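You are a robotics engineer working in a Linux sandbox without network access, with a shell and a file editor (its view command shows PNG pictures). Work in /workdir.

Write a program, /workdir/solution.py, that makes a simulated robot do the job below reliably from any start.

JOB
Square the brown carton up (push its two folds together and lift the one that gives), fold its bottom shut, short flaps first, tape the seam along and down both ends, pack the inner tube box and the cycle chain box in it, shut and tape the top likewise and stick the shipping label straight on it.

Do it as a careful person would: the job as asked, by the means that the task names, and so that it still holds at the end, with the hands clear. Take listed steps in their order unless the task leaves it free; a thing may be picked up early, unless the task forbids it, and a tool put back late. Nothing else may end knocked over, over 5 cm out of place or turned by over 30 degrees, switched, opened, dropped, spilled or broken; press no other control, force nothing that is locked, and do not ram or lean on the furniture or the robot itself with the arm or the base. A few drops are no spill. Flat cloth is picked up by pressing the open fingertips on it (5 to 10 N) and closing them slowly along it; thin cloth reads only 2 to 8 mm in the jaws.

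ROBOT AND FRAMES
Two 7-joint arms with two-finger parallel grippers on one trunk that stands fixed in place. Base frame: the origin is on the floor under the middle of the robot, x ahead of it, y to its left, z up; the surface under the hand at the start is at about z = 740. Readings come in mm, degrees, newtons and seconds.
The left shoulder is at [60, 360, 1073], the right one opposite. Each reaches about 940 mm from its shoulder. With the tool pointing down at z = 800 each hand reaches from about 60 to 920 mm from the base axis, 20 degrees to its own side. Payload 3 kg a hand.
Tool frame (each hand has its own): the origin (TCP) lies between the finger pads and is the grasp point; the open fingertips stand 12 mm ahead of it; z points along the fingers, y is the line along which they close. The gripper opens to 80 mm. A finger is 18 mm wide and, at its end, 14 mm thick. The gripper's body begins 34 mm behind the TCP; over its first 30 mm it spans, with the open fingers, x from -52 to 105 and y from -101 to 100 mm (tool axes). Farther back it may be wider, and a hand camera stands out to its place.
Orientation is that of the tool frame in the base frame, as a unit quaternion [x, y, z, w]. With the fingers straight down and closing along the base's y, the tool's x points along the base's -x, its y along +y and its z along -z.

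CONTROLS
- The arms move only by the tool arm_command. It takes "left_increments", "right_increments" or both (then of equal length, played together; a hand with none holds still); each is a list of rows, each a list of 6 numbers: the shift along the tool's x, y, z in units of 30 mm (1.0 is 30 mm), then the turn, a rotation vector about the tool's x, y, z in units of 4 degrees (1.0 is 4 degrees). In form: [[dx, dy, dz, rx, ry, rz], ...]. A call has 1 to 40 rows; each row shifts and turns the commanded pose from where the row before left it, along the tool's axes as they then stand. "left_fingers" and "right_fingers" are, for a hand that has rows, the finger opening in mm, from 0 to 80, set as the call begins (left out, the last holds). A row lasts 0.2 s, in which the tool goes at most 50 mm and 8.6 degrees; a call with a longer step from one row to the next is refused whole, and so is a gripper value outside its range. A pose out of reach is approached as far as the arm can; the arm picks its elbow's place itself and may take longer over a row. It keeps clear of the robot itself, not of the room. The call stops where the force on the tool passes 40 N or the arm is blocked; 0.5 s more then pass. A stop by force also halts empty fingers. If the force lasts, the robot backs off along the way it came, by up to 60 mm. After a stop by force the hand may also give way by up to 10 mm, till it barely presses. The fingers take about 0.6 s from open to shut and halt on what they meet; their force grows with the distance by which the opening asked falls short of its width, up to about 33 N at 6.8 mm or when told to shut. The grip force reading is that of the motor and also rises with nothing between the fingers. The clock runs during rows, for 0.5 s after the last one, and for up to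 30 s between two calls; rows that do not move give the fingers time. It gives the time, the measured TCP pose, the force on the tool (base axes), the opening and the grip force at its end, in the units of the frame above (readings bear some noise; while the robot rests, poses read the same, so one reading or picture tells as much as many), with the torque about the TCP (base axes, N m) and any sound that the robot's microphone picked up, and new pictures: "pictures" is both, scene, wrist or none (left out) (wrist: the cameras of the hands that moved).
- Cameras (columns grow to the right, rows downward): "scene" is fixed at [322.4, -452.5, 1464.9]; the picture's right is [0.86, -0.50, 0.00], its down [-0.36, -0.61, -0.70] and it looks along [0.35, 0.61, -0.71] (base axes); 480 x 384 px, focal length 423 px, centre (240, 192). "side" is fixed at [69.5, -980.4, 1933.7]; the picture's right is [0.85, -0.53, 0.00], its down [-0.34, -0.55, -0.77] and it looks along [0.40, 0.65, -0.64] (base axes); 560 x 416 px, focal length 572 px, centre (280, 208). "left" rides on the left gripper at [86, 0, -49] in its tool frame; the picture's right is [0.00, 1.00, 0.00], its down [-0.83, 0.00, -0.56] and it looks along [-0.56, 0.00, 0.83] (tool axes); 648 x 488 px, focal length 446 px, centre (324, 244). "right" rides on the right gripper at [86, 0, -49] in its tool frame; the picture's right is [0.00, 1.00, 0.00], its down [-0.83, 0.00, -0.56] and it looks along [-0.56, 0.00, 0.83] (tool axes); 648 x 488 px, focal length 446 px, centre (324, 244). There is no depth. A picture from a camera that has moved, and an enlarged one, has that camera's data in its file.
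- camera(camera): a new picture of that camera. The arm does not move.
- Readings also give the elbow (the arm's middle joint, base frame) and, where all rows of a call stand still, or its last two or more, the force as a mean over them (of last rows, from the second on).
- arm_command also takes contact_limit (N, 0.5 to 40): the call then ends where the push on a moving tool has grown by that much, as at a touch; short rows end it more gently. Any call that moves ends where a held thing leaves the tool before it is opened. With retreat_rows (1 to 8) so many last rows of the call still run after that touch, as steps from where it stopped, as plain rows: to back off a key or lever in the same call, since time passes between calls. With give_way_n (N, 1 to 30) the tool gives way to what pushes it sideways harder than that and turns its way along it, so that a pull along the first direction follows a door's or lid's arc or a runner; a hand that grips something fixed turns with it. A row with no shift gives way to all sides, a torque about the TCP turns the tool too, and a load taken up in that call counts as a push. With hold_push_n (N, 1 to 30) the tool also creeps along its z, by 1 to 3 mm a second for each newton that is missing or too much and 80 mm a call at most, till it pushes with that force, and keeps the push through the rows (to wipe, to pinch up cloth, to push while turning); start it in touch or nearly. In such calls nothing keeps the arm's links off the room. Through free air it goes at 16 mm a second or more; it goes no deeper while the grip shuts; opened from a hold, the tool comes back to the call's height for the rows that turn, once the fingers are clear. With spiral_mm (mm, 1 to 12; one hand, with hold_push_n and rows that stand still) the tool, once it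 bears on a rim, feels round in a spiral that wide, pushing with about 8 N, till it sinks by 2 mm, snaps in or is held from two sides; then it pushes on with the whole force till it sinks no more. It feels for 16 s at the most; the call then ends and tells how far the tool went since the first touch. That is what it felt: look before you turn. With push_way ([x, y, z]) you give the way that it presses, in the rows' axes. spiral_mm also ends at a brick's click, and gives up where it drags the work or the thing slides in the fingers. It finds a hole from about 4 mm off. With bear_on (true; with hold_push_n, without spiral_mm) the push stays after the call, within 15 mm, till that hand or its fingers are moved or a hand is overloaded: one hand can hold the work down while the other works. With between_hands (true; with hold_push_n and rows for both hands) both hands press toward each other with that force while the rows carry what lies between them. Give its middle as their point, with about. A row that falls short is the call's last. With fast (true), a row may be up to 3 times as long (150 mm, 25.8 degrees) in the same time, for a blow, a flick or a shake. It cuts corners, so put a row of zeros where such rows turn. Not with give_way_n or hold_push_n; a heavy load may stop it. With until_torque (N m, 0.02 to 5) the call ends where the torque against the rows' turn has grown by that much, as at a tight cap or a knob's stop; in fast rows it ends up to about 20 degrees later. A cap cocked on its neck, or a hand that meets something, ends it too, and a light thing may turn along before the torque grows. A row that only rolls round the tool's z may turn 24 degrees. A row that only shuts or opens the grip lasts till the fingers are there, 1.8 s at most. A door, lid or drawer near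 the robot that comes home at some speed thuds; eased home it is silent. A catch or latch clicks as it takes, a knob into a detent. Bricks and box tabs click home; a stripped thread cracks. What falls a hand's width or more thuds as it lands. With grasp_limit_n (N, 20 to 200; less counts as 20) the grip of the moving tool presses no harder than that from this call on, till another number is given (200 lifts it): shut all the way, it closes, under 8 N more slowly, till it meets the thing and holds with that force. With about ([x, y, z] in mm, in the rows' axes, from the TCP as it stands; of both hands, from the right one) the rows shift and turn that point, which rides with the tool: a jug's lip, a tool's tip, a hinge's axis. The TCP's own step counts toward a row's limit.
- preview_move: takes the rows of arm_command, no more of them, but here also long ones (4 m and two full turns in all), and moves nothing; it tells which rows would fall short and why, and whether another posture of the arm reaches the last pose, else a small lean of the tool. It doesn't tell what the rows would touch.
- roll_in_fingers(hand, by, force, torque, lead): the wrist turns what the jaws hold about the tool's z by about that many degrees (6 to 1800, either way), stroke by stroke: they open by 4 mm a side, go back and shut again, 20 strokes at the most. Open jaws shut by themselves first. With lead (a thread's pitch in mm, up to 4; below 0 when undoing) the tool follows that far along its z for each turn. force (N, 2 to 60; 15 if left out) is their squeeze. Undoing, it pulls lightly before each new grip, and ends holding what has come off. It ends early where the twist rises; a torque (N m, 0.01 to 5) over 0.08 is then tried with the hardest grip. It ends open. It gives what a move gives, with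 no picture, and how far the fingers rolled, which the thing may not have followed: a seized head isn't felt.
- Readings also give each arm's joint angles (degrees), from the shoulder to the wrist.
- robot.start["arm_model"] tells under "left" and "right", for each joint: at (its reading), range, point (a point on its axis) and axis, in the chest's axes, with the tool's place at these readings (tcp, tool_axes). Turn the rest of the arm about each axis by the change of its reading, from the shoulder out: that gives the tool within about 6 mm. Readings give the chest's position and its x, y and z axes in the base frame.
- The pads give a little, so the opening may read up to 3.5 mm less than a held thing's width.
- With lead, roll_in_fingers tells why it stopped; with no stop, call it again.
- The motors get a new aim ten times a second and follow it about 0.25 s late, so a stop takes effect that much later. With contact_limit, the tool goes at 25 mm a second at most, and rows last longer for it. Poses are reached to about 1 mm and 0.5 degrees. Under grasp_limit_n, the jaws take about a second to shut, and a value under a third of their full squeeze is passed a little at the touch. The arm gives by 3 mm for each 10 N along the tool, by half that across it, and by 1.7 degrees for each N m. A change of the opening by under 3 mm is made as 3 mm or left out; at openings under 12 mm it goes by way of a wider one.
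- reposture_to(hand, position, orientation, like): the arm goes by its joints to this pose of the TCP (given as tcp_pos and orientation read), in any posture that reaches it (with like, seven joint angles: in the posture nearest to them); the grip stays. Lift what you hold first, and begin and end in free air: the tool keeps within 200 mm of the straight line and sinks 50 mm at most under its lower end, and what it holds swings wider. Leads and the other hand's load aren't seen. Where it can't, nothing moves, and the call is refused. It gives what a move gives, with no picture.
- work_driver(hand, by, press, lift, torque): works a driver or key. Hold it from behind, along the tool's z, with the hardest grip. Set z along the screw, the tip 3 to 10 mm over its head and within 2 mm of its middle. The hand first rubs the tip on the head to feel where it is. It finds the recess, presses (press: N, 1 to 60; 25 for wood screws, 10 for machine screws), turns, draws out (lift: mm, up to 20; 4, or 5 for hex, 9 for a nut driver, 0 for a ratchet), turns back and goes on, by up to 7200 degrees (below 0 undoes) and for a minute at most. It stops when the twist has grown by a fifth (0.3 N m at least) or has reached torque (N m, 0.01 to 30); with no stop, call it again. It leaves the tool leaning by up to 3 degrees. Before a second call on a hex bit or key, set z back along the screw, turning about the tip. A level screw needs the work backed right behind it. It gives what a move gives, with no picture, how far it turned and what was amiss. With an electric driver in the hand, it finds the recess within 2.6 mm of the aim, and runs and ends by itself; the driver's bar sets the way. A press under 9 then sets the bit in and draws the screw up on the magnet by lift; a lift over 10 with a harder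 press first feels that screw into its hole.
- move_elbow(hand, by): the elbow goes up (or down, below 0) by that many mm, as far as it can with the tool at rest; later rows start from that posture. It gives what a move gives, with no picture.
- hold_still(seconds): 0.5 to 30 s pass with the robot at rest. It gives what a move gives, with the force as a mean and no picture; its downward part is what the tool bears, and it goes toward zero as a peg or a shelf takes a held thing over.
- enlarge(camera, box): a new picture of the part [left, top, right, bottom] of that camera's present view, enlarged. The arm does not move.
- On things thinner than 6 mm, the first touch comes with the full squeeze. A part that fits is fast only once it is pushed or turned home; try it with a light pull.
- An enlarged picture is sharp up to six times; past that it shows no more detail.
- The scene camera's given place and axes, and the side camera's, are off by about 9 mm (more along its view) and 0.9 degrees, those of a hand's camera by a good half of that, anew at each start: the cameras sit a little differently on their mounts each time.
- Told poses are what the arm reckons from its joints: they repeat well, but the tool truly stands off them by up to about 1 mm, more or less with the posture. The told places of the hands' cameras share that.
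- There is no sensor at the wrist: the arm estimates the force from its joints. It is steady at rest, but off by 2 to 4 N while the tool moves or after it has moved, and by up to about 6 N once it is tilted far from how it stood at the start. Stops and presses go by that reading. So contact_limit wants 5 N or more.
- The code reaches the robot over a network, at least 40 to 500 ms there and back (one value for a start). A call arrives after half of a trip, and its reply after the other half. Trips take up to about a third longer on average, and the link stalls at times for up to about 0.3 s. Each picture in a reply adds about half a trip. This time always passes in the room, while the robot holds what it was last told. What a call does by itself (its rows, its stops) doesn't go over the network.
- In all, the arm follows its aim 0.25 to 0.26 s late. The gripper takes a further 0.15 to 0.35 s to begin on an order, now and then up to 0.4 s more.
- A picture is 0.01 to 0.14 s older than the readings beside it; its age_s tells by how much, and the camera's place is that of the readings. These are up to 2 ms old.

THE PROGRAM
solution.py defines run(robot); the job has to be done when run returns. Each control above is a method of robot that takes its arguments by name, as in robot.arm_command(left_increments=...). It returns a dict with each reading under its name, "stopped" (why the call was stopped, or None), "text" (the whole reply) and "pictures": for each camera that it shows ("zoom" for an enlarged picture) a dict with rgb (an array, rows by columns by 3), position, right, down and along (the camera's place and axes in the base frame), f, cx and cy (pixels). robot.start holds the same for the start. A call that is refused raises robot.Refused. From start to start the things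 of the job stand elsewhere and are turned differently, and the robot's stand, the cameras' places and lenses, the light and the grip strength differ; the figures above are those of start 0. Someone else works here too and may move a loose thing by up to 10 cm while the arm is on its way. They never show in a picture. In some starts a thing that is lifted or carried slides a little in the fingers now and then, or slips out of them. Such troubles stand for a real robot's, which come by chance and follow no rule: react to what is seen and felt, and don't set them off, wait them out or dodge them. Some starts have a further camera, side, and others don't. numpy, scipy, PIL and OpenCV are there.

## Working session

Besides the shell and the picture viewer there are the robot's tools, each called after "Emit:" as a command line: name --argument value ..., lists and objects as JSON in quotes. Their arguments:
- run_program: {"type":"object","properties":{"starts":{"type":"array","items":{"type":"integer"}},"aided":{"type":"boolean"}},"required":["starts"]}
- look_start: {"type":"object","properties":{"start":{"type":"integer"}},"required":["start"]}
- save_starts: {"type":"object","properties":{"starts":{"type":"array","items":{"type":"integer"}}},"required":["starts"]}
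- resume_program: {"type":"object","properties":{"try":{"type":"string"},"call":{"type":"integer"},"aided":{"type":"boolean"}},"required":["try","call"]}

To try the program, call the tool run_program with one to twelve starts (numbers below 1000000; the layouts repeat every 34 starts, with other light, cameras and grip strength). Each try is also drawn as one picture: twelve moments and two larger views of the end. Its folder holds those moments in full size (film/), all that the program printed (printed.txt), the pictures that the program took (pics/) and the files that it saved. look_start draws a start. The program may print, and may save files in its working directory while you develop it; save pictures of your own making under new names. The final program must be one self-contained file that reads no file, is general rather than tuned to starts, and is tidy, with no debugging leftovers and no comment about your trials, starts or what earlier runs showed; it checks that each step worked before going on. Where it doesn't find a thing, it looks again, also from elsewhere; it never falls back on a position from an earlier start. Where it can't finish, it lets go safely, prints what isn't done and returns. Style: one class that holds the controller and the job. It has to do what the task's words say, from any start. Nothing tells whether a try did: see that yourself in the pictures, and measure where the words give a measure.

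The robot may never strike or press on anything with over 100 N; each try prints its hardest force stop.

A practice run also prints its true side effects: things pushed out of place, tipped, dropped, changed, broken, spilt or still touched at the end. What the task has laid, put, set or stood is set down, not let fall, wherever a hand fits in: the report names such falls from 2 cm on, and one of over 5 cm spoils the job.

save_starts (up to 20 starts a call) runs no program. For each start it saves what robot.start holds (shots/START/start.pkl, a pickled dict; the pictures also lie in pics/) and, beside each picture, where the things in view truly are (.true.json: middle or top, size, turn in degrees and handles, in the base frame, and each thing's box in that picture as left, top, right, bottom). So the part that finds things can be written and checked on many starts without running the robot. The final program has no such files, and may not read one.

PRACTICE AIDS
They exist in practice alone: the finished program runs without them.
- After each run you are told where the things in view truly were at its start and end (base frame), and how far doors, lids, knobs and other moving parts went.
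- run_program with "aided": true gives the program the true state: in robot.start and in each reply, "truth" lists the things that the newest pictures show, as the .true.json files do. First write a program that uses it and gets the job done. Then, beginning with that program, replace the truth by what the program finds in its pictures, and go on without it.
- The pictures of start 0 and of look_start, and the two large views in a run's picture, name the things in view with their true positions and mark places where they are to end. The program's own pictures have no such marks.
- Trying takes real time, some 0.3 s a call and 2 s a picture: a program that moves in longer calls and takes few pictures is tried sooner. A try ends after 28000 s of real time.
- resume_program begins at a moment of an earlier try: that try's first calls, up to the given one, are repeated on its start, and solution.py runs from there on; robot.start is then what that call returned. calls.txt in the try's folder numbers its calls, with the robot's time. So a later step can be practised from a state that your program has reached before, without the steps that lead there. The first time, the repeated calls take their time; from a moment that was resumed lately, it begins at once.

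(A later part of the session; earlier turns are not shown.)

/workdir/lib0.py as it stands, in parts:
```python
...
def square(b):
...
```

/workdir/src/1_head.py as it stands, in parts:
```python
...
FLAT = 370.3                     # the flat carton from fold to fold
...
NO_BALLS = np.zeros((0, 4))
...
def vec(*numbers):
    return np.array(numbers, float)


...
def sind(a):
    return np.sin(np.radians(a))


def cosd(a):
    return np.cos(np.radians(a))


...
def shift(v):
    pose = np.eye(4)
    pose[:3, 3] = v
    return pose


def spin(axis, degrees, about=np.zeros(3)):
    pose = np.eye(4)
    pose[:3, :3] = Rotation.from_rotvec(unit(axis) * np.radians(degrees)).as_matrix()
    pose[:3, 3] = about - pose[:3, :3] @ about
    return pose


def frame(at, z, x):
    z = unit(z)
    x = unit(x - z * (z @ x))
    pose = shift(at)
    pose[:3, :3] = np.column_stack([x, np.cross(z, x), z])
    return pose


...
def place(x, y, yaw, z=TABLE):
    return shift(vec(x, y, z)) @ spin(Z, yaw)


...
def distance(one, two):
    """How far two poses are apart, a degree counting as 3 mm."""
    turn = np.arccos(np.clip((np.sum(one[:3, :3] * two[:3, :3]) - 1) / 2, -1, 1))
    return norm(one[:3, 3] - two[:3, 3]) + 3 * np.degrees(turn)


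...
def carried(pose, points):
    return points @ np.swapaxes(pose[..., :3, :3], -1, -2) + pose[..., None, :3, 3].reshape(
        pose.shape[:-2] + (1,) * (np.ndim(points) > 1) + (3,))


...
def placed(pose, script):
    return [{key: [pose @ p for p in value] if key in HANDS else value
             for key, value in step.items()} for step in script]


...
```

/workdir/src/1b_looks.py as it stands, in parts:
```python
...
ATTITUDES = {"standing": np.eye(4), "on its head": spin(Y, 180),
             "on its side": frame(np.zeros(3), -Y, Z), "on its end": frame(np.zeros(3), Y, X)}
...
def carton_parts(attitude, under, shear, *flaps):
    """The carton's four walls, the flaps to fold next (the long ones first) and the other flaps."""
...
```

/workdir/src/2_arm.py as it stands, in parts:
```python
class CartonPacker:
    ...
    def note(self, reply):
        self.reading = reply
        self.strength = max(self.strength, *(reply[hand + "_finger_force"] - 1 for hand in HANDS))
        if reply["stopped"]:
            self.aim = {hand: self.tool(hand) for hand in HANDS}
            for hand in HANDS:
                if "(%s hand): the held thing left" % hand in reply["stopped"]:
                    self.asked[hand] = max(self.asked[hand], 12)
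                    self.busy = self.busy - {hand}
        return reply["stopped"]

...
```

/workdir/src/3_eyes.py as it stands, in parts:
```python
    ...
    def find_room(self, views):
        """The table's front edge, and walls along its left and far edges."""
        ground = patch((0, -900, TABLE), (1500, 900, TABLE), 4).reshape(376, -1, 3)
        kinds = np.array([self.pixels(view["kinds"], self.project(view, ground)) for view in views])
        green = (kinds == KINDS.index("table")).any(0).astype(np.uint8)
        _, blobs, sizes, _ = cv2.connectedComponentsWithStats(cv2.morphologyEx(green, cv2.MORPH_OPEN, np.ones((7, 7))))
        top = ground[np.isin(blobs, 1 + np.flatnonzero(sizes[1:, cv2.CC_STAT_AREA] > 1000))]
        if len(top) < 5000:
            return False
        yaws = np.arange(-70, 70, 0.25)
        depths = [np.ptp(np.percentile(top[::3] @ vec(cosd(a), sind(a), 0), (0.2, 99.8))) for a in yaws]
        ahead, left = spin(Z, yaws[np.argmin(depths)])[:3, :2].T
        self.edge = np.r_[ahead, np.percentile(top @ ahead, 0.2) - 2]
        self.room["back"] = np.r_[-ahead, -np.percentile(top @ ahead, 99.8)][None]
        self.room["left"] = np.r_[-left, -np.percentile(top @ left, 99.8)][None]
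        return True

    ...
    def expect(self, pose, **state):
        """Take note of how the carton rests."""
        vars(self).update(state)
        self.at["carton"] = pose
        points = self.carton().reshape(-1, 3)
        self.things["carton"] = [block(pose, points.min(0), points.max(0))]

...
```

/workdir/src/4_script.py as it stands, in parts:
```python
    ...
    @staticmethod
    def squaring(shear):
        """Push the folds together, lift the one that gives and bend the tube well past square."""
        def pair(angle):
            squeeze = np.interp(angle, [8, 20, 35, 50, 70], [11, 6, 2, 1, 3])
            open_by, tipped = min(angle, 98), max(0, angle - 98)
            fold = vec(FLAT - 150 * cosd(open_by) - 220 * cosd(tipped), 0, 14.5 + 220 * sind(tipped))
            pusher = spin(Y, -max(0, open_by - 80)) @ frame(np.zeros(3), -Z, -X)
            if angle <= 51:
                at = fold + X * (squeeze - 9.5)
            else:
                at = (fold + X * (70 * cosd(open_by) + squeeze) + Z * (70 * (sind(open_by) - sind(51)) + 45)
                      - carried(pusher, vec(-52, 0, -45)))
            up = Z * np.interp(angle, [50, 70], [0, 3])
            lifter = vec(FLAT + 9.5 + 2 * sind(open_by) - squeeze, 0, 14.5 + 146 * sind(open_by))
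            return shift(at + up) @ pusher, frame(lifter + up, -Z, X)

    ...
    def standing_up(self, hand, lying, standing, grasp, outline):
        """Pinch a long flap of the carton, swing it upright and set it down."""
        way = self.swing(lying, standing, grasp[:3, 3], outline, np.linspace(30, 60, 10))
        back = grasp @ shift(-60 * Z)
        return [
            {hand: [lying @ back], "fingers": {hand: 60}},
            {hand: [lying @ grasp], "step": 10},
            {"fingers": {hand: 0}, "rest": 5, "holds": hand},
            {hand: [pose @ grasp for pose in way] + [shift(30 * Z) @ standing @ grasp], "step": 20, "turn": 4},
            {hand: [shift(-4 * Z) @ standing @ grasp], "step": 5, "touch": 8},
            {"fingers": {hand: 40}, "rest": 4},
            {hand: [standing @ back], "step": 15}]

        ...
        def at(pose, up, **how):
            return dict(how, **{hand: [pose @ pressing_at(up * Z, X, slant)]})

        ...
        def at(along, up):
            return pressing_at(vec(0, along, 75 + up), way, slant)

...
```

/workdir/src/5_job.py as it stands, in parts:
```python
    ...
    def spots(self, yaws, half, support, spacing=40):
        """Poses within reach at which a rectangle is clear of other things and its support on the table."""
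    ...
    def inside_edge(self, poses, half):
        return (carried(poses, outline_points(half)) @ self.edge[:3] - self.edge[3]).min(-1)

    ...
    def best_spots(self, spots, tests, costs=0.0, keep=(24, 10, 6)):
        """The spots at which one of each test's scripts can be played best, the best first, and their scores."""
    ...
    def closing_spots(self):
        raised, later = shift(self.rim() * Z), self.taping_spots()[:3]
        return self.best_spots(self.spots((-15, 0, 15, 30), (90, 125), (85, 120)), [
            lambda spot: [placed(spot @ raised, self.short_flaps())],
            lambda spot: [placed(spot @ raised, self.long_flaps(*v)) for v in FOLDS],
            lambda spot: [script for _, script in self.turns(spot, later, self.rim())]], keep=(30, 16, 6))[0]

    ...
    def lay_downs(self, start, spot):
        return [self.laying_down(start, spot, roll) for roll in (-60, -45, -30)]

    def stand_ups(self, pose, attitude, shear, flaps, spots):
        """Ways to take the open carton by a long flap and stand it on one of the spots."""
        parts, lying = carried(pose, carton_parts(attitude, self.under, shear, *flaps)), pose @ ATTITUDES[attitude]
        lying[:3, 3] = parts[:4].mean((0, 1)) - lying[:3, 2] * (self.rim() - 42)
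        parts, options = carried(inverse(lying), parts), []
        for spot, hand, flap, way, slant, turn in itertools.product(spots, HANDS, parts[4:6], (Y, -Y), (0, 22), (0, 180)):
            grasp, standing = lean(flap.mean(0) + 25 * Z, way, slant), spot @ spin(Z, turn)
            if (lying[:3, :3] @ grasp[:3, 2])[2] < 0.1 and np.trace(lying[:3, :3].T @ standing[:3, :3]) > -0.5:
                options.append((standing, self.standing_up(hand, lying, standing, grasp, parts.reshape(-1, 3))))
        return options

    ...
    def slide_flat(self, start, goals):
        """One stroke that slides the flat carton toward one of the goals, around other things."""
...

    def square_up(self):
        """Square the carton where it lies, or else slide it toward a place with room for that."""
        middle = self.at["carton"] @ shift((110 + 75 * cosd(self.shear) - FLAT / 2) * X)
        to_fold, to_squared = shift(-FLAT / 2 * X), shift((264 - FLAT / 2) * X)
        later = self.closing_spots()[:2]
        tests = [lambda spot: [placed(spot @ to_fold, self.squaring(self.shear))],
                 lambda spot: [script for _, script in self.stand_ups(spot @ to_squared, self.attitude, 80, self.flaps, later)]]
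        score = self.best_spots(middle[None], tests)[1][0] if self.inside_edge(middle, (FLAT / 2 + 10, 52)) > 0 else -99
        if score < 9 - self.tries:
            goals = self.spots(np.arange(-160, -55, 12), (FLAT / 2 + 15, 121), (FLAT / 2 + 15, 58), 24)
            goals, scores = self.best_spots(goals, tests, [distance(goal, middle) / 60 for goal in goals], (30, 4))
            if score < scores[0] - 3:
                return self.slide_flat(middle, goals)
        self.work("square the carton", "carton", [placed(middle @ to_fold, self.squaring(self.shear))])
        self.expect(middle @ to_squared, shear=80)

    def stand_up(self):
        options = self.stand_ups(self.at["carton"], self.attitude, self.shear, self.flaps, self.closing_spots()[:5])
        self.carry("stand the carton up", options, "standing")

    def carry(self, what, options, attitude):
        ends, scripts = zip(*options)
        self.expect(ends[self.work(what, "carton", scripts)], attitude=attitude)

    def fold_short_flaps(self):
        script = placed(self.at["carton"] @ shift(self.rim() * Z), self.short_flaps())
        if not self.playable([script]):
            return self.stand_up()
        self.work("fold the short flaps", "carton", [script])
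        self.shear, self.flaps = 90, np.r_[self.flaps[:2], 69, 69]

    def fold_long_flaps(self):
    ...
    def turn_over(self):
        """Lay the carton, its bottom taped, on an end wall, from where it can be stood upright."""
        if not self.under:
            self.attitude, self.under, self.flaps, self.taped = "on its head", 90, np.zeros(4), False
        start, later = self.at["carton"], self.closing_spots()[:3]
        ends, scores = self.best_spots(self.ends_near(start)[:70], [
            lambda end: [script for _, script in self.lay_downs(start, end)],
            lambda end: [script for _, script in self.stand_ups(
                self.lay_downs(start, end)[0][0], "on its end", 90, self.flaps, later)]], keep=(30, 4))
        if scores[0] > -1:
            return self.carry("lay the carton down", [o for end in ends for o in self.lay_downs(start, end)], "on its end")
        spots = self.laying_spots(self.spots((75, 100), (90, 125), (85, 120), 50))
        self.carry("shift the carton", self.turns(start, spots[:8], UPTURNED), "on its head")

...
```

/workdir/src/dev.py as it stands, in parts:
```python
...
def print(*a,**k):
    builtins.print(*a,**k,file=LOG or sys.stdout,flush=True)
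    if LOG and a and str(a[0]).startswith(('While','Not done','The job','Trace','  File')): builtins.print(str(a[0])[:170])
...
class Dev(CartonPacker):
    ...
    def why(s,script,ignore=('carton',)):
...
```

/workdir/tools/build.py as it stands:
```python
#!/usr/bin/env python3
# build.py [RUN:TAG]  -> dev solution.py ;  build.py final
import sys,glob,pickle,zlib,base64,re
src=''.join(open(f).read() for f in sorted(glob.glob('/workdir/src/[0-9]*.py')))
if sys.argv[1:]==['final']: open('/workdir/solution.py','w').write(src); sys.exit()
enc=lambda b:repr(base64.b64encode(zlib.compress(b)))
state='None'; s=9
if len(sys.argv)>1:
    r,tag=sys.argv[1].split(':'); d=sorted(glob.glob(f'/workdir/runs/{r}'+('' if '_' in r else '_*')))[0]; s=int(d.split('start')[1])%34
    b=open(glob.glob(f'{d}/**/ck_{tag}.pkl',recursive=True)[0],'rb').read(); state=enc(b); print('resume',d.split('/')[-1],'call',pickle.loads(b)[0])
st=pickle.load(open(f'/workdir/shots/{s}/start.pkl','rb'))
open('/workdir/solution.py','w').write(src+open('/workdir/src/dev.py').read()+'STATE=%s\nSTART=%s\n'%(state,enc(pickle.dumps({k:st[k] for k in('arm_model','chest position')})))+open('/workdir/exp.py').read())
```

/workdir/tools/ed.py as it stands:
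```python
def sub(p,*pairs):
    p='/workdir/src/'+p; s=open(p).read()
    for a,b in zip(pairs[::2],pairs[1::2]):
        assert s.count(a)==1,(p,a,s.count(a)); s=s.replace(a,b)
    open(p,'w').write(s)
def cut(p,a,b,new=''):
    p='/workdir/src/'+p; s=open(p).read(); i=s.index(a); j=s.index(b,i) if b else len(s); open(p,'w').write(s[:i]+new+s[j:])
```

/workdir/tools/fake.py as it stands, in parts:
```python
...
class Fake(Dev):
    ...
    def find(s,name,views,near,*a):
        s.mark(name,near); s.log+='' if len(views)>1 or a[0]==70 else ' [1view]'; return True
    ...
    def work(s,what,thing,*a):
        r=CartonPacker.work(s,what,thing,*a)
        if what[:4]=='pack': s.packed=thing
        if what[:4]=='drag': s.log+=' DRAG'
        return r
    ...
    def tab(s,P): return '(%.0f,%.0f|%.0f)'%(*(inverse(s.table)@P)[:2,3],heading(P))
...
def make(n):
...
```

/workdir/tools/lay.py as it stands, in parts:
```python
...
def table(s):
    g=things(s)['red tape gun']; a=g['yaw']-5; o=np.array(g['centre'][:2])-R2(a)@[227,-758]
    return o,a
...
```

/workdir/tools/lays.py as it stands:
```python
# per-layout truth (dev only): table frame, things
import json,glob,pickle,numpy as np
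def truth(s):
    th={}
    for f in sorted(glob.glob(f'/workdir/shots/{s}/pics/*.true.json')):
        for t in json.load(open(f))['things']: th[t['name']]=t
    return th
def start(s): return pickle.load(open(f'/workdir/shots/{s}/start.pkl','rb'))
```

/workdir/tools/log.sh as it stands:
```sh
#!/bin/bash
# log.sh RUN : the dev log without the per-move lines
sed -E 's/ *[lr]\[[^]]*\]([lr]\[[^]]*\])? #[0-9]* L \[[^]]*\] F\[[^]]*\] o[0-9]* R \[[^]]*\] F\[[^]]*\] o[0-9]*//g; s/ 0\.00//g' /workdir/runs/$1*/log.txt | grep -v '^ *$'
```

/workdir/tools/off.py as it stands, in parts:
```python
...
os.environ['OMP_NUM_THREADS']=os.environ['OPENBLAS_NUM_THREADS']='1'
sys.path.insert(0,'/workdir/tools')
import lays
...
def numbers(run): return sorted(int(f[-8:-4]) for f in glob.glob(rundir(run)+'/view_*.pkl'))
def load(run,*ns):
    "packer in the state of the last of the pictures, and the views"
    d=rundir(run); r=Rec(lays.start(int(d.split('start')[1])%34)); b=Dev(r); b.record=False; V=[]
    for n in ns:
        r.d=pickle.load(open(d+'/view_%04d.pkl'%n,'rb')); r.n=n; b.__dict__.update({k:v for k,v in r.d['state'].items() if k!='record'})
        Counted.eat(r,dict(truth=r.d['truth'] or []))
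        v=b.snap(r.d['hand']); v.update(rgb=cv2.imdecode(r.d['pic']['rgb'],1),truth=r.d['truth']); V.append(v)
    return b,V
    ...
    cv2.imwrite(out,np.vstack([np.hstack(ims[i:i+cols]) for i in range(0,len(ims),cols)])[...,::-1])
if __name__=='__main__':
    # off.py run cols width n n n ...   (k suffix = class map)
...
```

View /workdir/v/a.png

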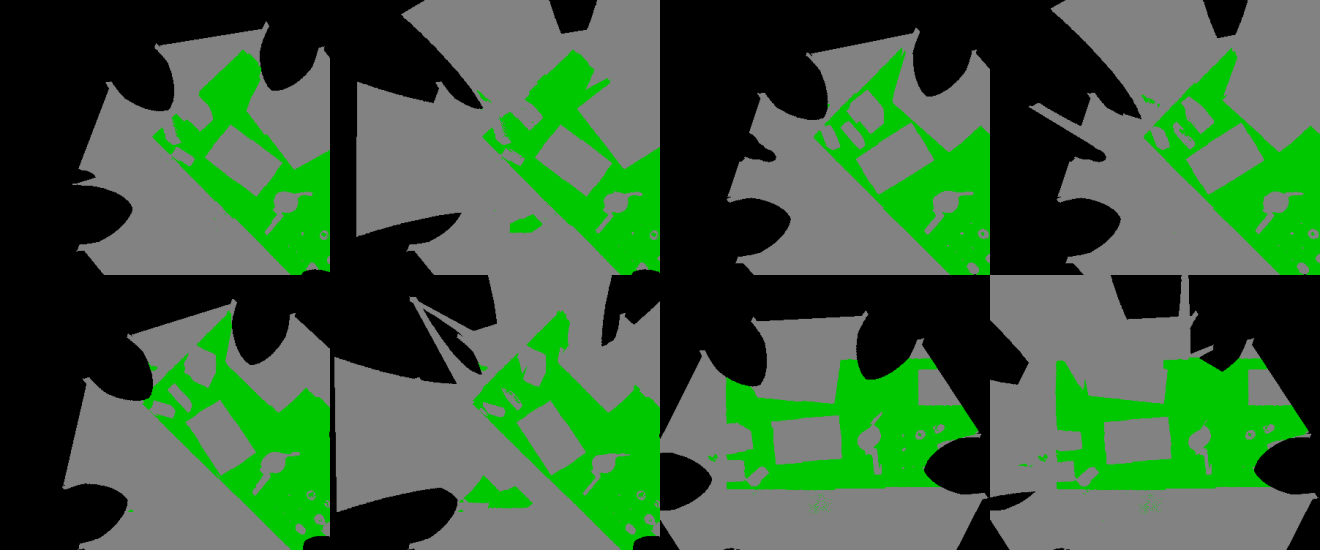

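View /workdir/v/b.png

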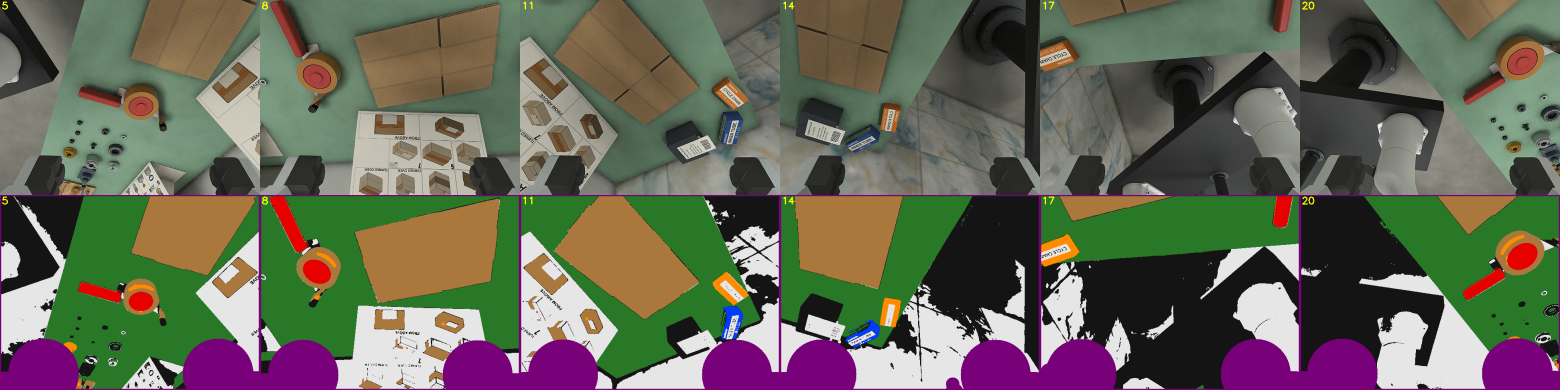

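```bash
cd /workdir && python3 - <<'EOF'
import sys; sys.path.insert(0,'/workdir/tools')
from ed import *
sub('3_eyes.py','''        depths = [np.ptp(np.percentile(top[::3] @ vec(cosd(a), sind(a), 0), (0.2, 99.8))) for a in yaws]
        ahead, left = spin(Z, yaws[np.argmin(depths)])[:3, :2].T
''','''        depths = np.sort([top @ vec(cosd(a), sind(a), 0) for a in yaws])
        ahead, left = spin(Z, yaws[np.argmin(depths[:, 1200] - depths[:, 40])])[:3, :2].T
''')
sub('2_arm.py','''                    self.busy = self.busy - {hand}
''','''                    self.busy, self.load[hand] = self.busy - {hand}, NO_BALLS
''')
EOF
cat > /tmp/room.py <<'EOF'
exec(open('/workdir/tools/off.py').read().split("if __name__")[0])
for d in sorted(glob.glob('/workdir/runs/0[6-9]*')):
    run=d.split('/')[-1]; ns=numbers(run)
    if len(ns)<10 or ns[0]>6: continue
    try:
        m=load(run,ns[10])[0].mounts; b,V=load(run,*ns[:6]); out=''
        for b.mounts in (b.mounts,m):
            b.find_room(V); out+=' | %.1f %.0f left %.0f back %.0f'%(np.degrees(np.arctan2(b.edge[1],b.edge[0])),b.edge[3],b.room['left'][0,3],b.room['back'][0,3])
        print(run,out, 'strength %.0f'%load(run,ns[-1])[0].strength)
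    except Exception as e: print(run,repr(e)[:60])
EOF
python3 /tmp/room.py; tools/log.sh 089_start35 | sed -n '/taking the label/,$p' | cut -c1-330 | head -12;  tools/log.sh 089_start38 | grep -B3 -A2 "^While" | cut -c1-300
```

```text
066_start9  | 0.0 382 left -592 back -1084 | 0.0 386 left -592 back -1090 strength 20
067_start0  | 1.0 432 left -528 back -1137 | 0.0 434 left -532 back -1132 strength 20
067_start29  | -45.0 487 left -682 back -1182 | -45.0 487 left -696 back -1196 strength 20
067_start9  | 0.0 382 left -592 back -1084 | 0.0 386 left -584 back -1088 strength 20
069_start14  | -44.5 486 left -668 back -1167 | -45.0 487 left -687 back -1179 strength 20
069_start17  | 0.0 322 left -548 back -1048 | 0.0 334 left -536 back -1040 strength 20
069_start24  | -45.0 482 left -580 back -1165 | -45.0 482 left -580 back -1165 strength 20
069_start29  | -45.0 487 left -682 back -1182 | -45.2 486 left -700 back -1199 strength 20
069_start3  | -0.5 383 left -593 back -1084 | -0.5 383 left -593 back -1084 strength 20
069_start5  | 1.0 377 left -580 back -982 | 0.2 385 left -578 back -981 strength 20
081_start12  | -44.2 476 left -691 back -1196 | -44.8 486 left -679 back -1179 strength 34
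081_start14  | -44.5 486 left -668 back -1165 | -45.0 487 left -687 back -1179 strength 23
081_start17  | -0.2 322 left -551 back -1051 | 0.5 332 left -532 back -1042 strength 42
081_start19  | -0.8 383 left -585 back -1080 | 0.0 386 left -588 back -1092 strength 31
081_start24  | -45.2 482 left -584 back -1166 | -45.0 487 left -585 back -1174 strength 42
081_start3  | -0.2 383 left -590 back -1086 | -0.2 386 left -587 back -1085 strength 44
081_start41  | -0.2 426 left -557 back -1157 | 0.0 434 left -536 back -1140 strength 38
081_start5  | 1.0 377 left -581 back -984 | 0.2 385 left -577 back -982 strength 38
089_start24  | -45.0 482 left -580 back -1165 | -45.0 487 left -585 back -1174 strength 32
089_start35  | 0.0 334 left -508 back -1004 | 0.0 338 left -528 back -1032 strength 32
089_start38  | 2.5 385 left -542 back -1074 | 0.2 387 left -580 back -1087 strength 31
089_start46  | -44.2 481 left -659 back -1176 | -45.2 486 left -689 back -1185 strength 36
089_start51  | 1.2 329 left -518 back -1029 | 0.0 334 left -536 back -1040 strength 43
089_start61  | -44.5 481 left -563 back -1175 | -44.8 483 left -583 back -1187 strength 20
== taking the label #530 t1181 cpu181
<label [0.5 2.9] 0.0>  turn the carton: 5/12 score 20 #541 {96/98}{108/108}   !stop #551 L [606 192 820] F[0 2 0] o36 R [595 -71 827] F[ 1 -1 -1] o36
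[] [  6.1  26.8   6.  131.5 -36.6   3.5 -57.5] [ 25.9  30.9   2.5 114.2  -2.8  35.  -43.9]
While taking the label, a move fell short: stopped in row 3 (right hand): the held thing left the tool; the commanded pose is now the measured one; looking again.
    C q0.08 standing (594,59|-29.3) sh 90 [90 90 90 90]  err [ 7.   0.5 -0.2] lw=88 rw=88 #561
    C q0.84 standing (601,60|31.8) sh 92 [90 90 90 90]  err [ 0.5  0.2 -0.2] lw=88 rw=88 #561
== taking the label #561 t1247 cpu190
<label [1.1 3. ] 0.4>  turn the carton: 0/12 score 19 #570 {109/109}{106/106}
    C q0.86 standing (472,62|30.2) sh 92 [90 90 90 90]  err [ 0.9 -0.9 -0.2] lw=88 rw=88 #588
== taking the label #588 t1301 cpu202
<label [1.  3.4] 0.1>  take the label: 3/56 score 0 #598 {45/54}
    C q0.90 standing (473,60|30.2) sh 92 [90 90 90 90]  err [ 0.3  1.3 -0.2] lw=88 rw=88 #614
== packing the inner tube box #318 t704 cpu149
<inner [-0.1  0.3] 0.7>  pack the inner tube box: 29/112 score 9 #328 {120/120}   !stop #334 L [580 472 898] F[-1 -1  1] o39 R [ 281 -599 1270] F[1 1 0] o40
[] [ 41.7  21.1 -53.4 129.8  26.3  40.4 -61.8] [-24.1 -41.9 -14.4 125.8  -9.7  95.2 -35.7]
While packing the inner tube box, a move fell short: stopped in row 6 (left hand): the held thing left the tool; the commanded pose is now the measured one; looking again.
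<cycle chain box?>
    C q0.91 standing (473,99|-0.1) sh 88 [3 0 0 0]  err [ 0.1 -1.2 -0.2] lw=92 rw=92 #342
--
== taping the top #484 t1025 cpu159
  turn the carton: 21/30 score 19 #487 {99/99}{138/138}   !stop #497 L [467 135 828] F[-2  2 -2] o28 R [674 -19 830] F[ 4 -1 -3] o36
[] [  9.2  14.9  18.  143.2 -10.9  23.9 -13. ] [ 11.3  46.6  21.6  89.  -21.4  48.3 -88.9]
While taping the top, a move fell short: stopped in row 3 (left hand): the held thing left the tool; the commanded pose is now the measured one; looking again.
    C q0.24 standing (562,28|12.9) sh 77 [-7 56 78 80]  err [ 7.9 30.5 -0.2] Ktf=52 ftf=53 lw=92 rw=92 #507
    C q0.97 standing (570,60|88.9) sh 88 [53 51 81 83]  err [-0.4 -1.1 -0.2] Ktf=52 ftf=53 lw=92 rw=92 #507
```

```bash
cd /workdir && python3 - <<'EOF'
import sys; sys.path.insert(0,'/workdir/tools')
from ed import *
sub('4_script.py','''    def squaring(shear):
        """Push the folds together, lift the one that gives and bend the tube well past square."""
''','''    def squaring(shear, share):
        """Push the folds together, lift the one that gives and bend the tube well past square.
        `share` is the lifting hand's part of the way toward the other."""
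''','''            up = Z * np.interp(angle, [50, 70], [0, 3])
''','''            up = vec(-150 * share * (cosd(shear) - cosd(min(angle, 90))), 0, np.interp(angle, [50, 70], [0, 3]))
''','''            return shift(at + up) @ pusher, frame(lifter + up, -Z, X)''','''            return shift(at + up) @ pusher, frame(lifter + up, -Z, X)''',
'''        back = grasp @ shift(-60 * Z)
''','''        back = grasp @ shift(-60 * Z)
''','''            {hand: [lying @ back], "fingers": {hand: 60}},''','''            {hand: [lying @ grasp @ shift(-45 * Z)], "fingers": {hand: 60}},''')
EOF
cat > /tmp/sq.py <<'EOF'
import sys
exec(open('/workdir/tools/fake.py').read().split("if __name__")[0])
def job(n):
    b=make(n); later=b.closing_spots()[:2]; out='%d later %s'%(n,[b.tab(s) for s in later])
    to_fold=shift(-FLAT/2*X)
    for share in (0,0.5,1):
        to_sq=shift((264-137*share-FLAT/2)*X)
        t1=lambda spot:[placed(spot@to_fold,b.squaring(2,share))]
        t2=lambda spot:[s for _,s in b.stand_ups(spot@to_sq,b.attitude,80,b.flaps,later)]
        goals=b.spots(np.arange(-160,-55,12),(FLAT/2+15,121),(FLAT/2+15,58),24)
        g,s=b.best_spots(goals,[t1,t2],0,(30,4))
        out+='\n   share %.1f: '%share+' '.join('%s %.0f[%.0f %.0f]'%(b.tab(x),y,b.best_spots(x[None],[t1])[1][0],b.best_spots(x[None],[t2])[1][0]) for x,y in zip(g[:3],s))
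    return out
from multiprocessing import Pool
for r in Pool(2).imap(job,[24,27,12,14,29,3]): builtins.print(r,flush=True)
EOF
timeout 570 python3 /tmp/sq.py
```

```text
24 later ['(159,-498|0)', '(159,-441|0)']
   share 0.0: (109,-481|-124) 0[4 0]
   share 0.5: (109,-481|-124) 4[4 9]
   share 1.0: (109,-481|-124) 1[1 17]
27 later ['(159,-498|0)', '(159,-441|0)']
   share 0.0: (109,-464|-124) 1[1 3]
   share 0.5: (109,-464|-124) -1[-1 12]
   share 1.0: (109,-481|-124) -1[-1 17]
12 later ['(160,-371|15)', '(169,-399|15)']
   share 0.0: (109,-478|-124) 5[5 17] (90,-478|-136) 4[4 19] (75,-461|-136) 3[4 19]
   share 0.5: (90,-478|-136) 5[5 19] (109,-478|-124) 5[5 17] (75,-478|-136) 4[4 19]
   share 1.0: (146,-478|-112) 0[0 18]
14 later ['(160,-371|15)', '(169,-399|15)']
   share 0.0: (109,-461|-124) 7[7 17] (90,-444|-136) 7[7 19] (75,-444|-136) 6[6 19]
   share 0.5: (109,-478|-124) 5[5 17] (90,-478|-136) 5[5 19] (75,-478|-136) 4[4 19]
   share 1.0: (146,-478|-112) 0[0 18]
29 later ['(168,-399|15)', '(160,-428|15)']
   share 0.0: (89,-479|-136) 4[4 19]
   share 0.5: (75,-496|-136) 3[3 19]
   share 1.0: (75,-462|-136) -8[-8 19]
3 later ['(99,-595|0)', '(99,-555|0)']
   share 0.0: (79,-499|-88) 5[5 19] (89,-475|-88) 5[5 19] (79,-475|-88) 5[5 19]
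   share 0.5: (79,-499|-88) 5[5 19] (106,-499|-100) 5[5 19] (143,-523|-112) 3[3 17]
   share 1.0: (143,-523|-112) 3[3 13]
```

```bash
cd /workdir && cat > /tmp/sq2.py <<'EOF'
import sys
exec(open('/workdir/tools/fake.py').read().split("if __name__")[0])
to_fold=shift(-FLAT/2*X)
for n,x,y,a in ((24,109,-481,-124),(27,109,-464,-124),(29,89,-479,-136),(3,79,-499,-88)):
    b=make(n); P=b.table@place(x,y,0,0); P=place(*P[:2,3],a)
    builtins.print(n,{k:b.tab(b.at[k]) for k in b.at})
    for share in (0,0.5,1):
        builtins.print(' share',share); b.why(placed(P@to_fold,b.squaring(2,share)))
EOF
timeout 570 python3 /tmp/sq2.py | grep -v pair
```

```text
24 {'inner tube box': '(168,-173|-140)', 'cycle chain box': '(78,-84|21)', 'label': '(267,-156|-141)', 'tape gun': '(227,-758|-40)', 'carton': '(240,-402|-58)'}
 share 0
    left: inner tube box 15@3 | arm 14 q4 16@17/30 own 143@12 miss 0
    right: tape gun 7@3 | arm 7 q4 8@0/30 own 53@25 miss 0
 share 0.5
    left: inner tube box 15@3 | arm 19 q4 26@8/30 own 122@27 miss 0
    right: tape gun 7@3 | arm 7 q4 8@0/30 own 55@6 miss 0
 share 1
    left: inner tube box 2@14 cycle chain box 19@13 | arm 19 q4 28@4/31 own 68@30 miss 0
    right: tape gun 7@3 | arm 7 q4 8@0/31 own 56@6 miss 0
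27 {'inner tube box': '(113,-67|-166)', 'cycle chain box': '(58,-202|58)', 'label': '(239,-100|-136)', 'tape gun': '(227,-758|-40)', 'carton': '(271,-435|-127)'}
 share 0
    left: cycle chain box 16@3 | arm 16 q4 18@17/30 own 141@2 miss 0
    right: tape gun 14@3 | arm 8 q4 9@0/30 own 54@25 miss 0
 share 0.5
    left: cycle chain box -1@13 | arm 19 q4 27@8/30 own 112@29 miss 0
    right: tape gun 14@3 | arm 8 q4 8@0/30 own 62@6 miss 0
 share 1
    left: cycle chain box -1@14 | arm 19 q4 29@4/31 own 53@30 miss 0
    right: tape gun 14@3 | arm 8 q4 11@7/31 own 18@1 miss 0
29 {'inner tube box': '(78,-190|123)', 'cycle chain box': '(80,-72|-7)', 'label': '(199,-182|-130)', 'tape gun': '(227,-758|-40)', 'carton': '(209,-488|-105)'}
 share 0
    left: inner tube box 10@3 label 11@2 | arm 11 q4 13@3/30 own 151@12 miss 0
    right: tape gun 14@3 | arm 4 q4 4@25/30 own 29@25 miss 0
 share 0.5
    left: inner tube box -5@12 label 11@2 | arm 5 q4 6@29/30 own 142@29 miss 0
    right: tape gun 14@3 | arm 6 q4 6@0/30 own 57@6 miss 0
 share 1
    left: inner tube box -17@14 label -13@12 | arm -52 q4 -10@30/31 own 82@30 miss 7
    right: tape gun 14@3 | arm 6 q4 6@0/31 own 57@6 miss 0
3 {'inner tube box': '(126,-161|27)', 'cycle chain box': '(313,-295|-41)', 'label': '(305,-119|-110)', 'tape gun': '(227,-758|5)', 'carton': '(124,-480|-66)'}
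 share 0
    left: inner tube box 10@3 | arm 19 q4 26@0/30 own 98@20 miss 0
    right: tape gun 15@3 | arm 19 q4 35@25/30 own 166@3 miss 0
 share 0.5
    left: inner tube box 10@3 | arm 19 q4 25@27/30 own 55@21 miss 0
    right: tape gun 15@3 | arm 19 q4 38@0/30 own 166@3 miss 0
 share 1
    left: inner tube box -15@14 | arm 17 q4 24@28/31 own 42@30 miss 0
    right: tape gun 15@3 | arm 19 q4 38@0/31 own 166@3 miss 0
```

```bash
cd /workdir && python3 - <<'EOF'
import re,glob,numpy as np
for f in sorted(glob.glob('runs/08[1-9]*/log.txt')):
    t=open(f).read(); i=t.find('square the carton:')
    if i<0: continue
    P=r'C q[\d.]+ on its side \((-?\d+),(-?\d+)\|(-?[\d.]+)\) sh (\d+)'
    a=np.array(re.findall(P,t[:i])[-1],float); b=np.array(re.findall(P,t[i:])[0],float); c,s=np.cos(np.radians(a[2])),np.sin(np.radians(a[2])); d=b[:2]-a[:2]
    print(f.split('/')[1],round(d@[c,s]),round(d@[-s,c]),round(b[2]-a[2],1),b[3],end=' | ')
EOF
```

```text
081_start12 115 2 0.0 83.0 | 081_start14 114 -2 -0.3 85.0 | 081_start17 116 2 0.7 85.0 | 081_start19 115 0 0.1 84.0 | 081_start24 114 -2 -0.4 82.0 | 081_start3 116 1 -0.3 86.0 | 081_start41 117 0 0.1 85.0 | 081_start5 117 6 1.3 82.0 | 089_start24 114 0 -0.1 83.0 | 089_start35 112 -1 0.2 83.0 | 089_start38 116 1 0.4 86.0 | 089_start46 117 -1 -0.7 85.0 | 089_start51 114 -2 -0.3 84.0 | 089_start61 119 2 -0.3 86.0 | 
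```

```bash
cd /workdir && sed -i 's/(264-137/(300-137/; s/for share in (0,0.5,1)/for share in (0.3,0.55,0.8)/; s/\[24,27,12,14,29,3\]/[24,27,12,29]/' /tmp/sq.py && timeout 570 python3 /tmp/sq.py
```

```text
24 later ['(159,-498|0)', '(159,-441|0)']
   share 0.3: (124,-481|-124) 1[1 1]
   share 0.6: (109,-481|-124) 4[4 6]
   share 0.8: (109,-481|-124) 4[4 10]
27 later ['(159,-498|0)', '(159,-441|0)']
   share 0.3: (109,-464|-124) 1[1 3]
   share 0.6: (109,-464|-124) -1[-1 8]
   share 0.8: (109,-481|-124) 3[3 10]
12 later ['(160,-371|15)', '(169,-399|15)']
   share 0.3: (90,-478|-136) 6[6 19] (109,-478|-124) 5[5 17] (75,-461|-136) 4[4 19]
   share 0.6: (109,-478|-124) 5[5 17] (75,-478|-136) 4[4 19] (90,-478|-136) 4[4 19]
   share 0.8: (109,-478|-124) 3[3 17] (75,-461|-136) 3[3 19] (75,-478|-136) 3[3 19]
29 later ['(168,-399|15)', '(160,-428|15)']
   share 0.3: (89,-479|-136) 5[5 19] (75,-479|-136) 4[4 19] (75,-496|-136) 3[3 19]
   share 0.6: (75,-496|-136) 2[2 19]
   share 0.8: (75,-462|-136) -5[-5 19]
```

```bash
cd /workdir && python3 - <<'EOF'
import sys; sys.path.insert(0,'/workdir/tools')
from ed import *
cut('5_job.py','    def square_up(self):','    def stand_up(self','''    def square_up(self):
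        """Square the carton where it lies, or else slide it toward a place with room for that."""
        def script(spot, share):
            return placed(spot @ shift(-FLAT / 2 * X), self.squaring(self.shear, share))

        def squared(spot, share):
            return spot @ shift((115 - 137 * share) * X)

        def best(spots):
            found = []
            for share in (0, 0.4, 0.8):
                good, scores = self.best_spots(spots, [
                    lambda spot: [script(spot, share)],
                    lambda spot: [way_up for _, way_up in self.stand_ups(squared(spot, share), 80, later)]
                ], [distance(spot, middle) / 60 for spot in spots], (30, 4))
                found.append((scores[0] - share, share, good))
                if scores[0] > 7:
                    break
            return max(found, key=lambda entry: entry[0])

        middle = self.at["carton"] @ shift((110 + 75 * cosd(self.shear) - FLAT / 2) * X)
        later = self.closing_spots()[:2]
        score, share, _ = best(middle[None]) if self.inside_edge(middle, (FLAT / 2 + 10, 52)) > 0 else (-99, 0, ())
        if score < 9 - self.tries:
            elsewhere, _, goals = best(self.spots(np.arange(-160, -55, 12), (FLAT / 2 + 15, 121), (FLAT / 2 + 15, 58), 24))
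            if score < max(elsewhere - 3, min(elsewhere, -1)):
                return self.slide_flat(middle, goals)
        self.work("square the carton", "carton", [script(middle, share)])
        self.expect(squared(middle, share), shear=80)

''')
sub('5_job.py','''    def stand_ups(self, pose, attitude, shear, flaps, spots):
        """Ways to take the open carton by a long flap and stand it on one of the spots."""
        parts, lying = carried(pose, carton_parts(attitude, self.under, shear, *flaps)), pose @ ATTITUDES[attitude]
''','''    def stand_ups(self, pose, shear, spots, attitude=None):
        """Ways to take the open carton by a long flap and stand it on one of the spots."""
        attitude = attitude or self.attitude
        parts, lying = carried(pose, carton_parts(attitude, self.under, shear, *self.flaps)), pose @ ATTITUDES[attitude]
''','''self.stand_ups(self.at["carton"], self.attitude, self.shear, self.flaps, self.closing_spots()[:5])''','''self.stand_ups(self.at["carton"], self.shear, self.closing_spots()[:5])''',
'''            lambda end: [script for _, script in self.stand_ups(
                self.lay_downs(start, end)[0][0], "on its end", 90, self.flaps, later)]], keep=(30, 4))''','''            lambda end: [script for _, script in self.stand_ups(
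                self.lay_downs(start, end)[0][0], 90, later, "on its end")]], keep=(30, 4))''')
EOF
python3 tools/build.py; (LOW=6 nohup python3 tools/fake.py > /tmp/fake1.txt 2>&1 &)
```

```text
(no output)
```

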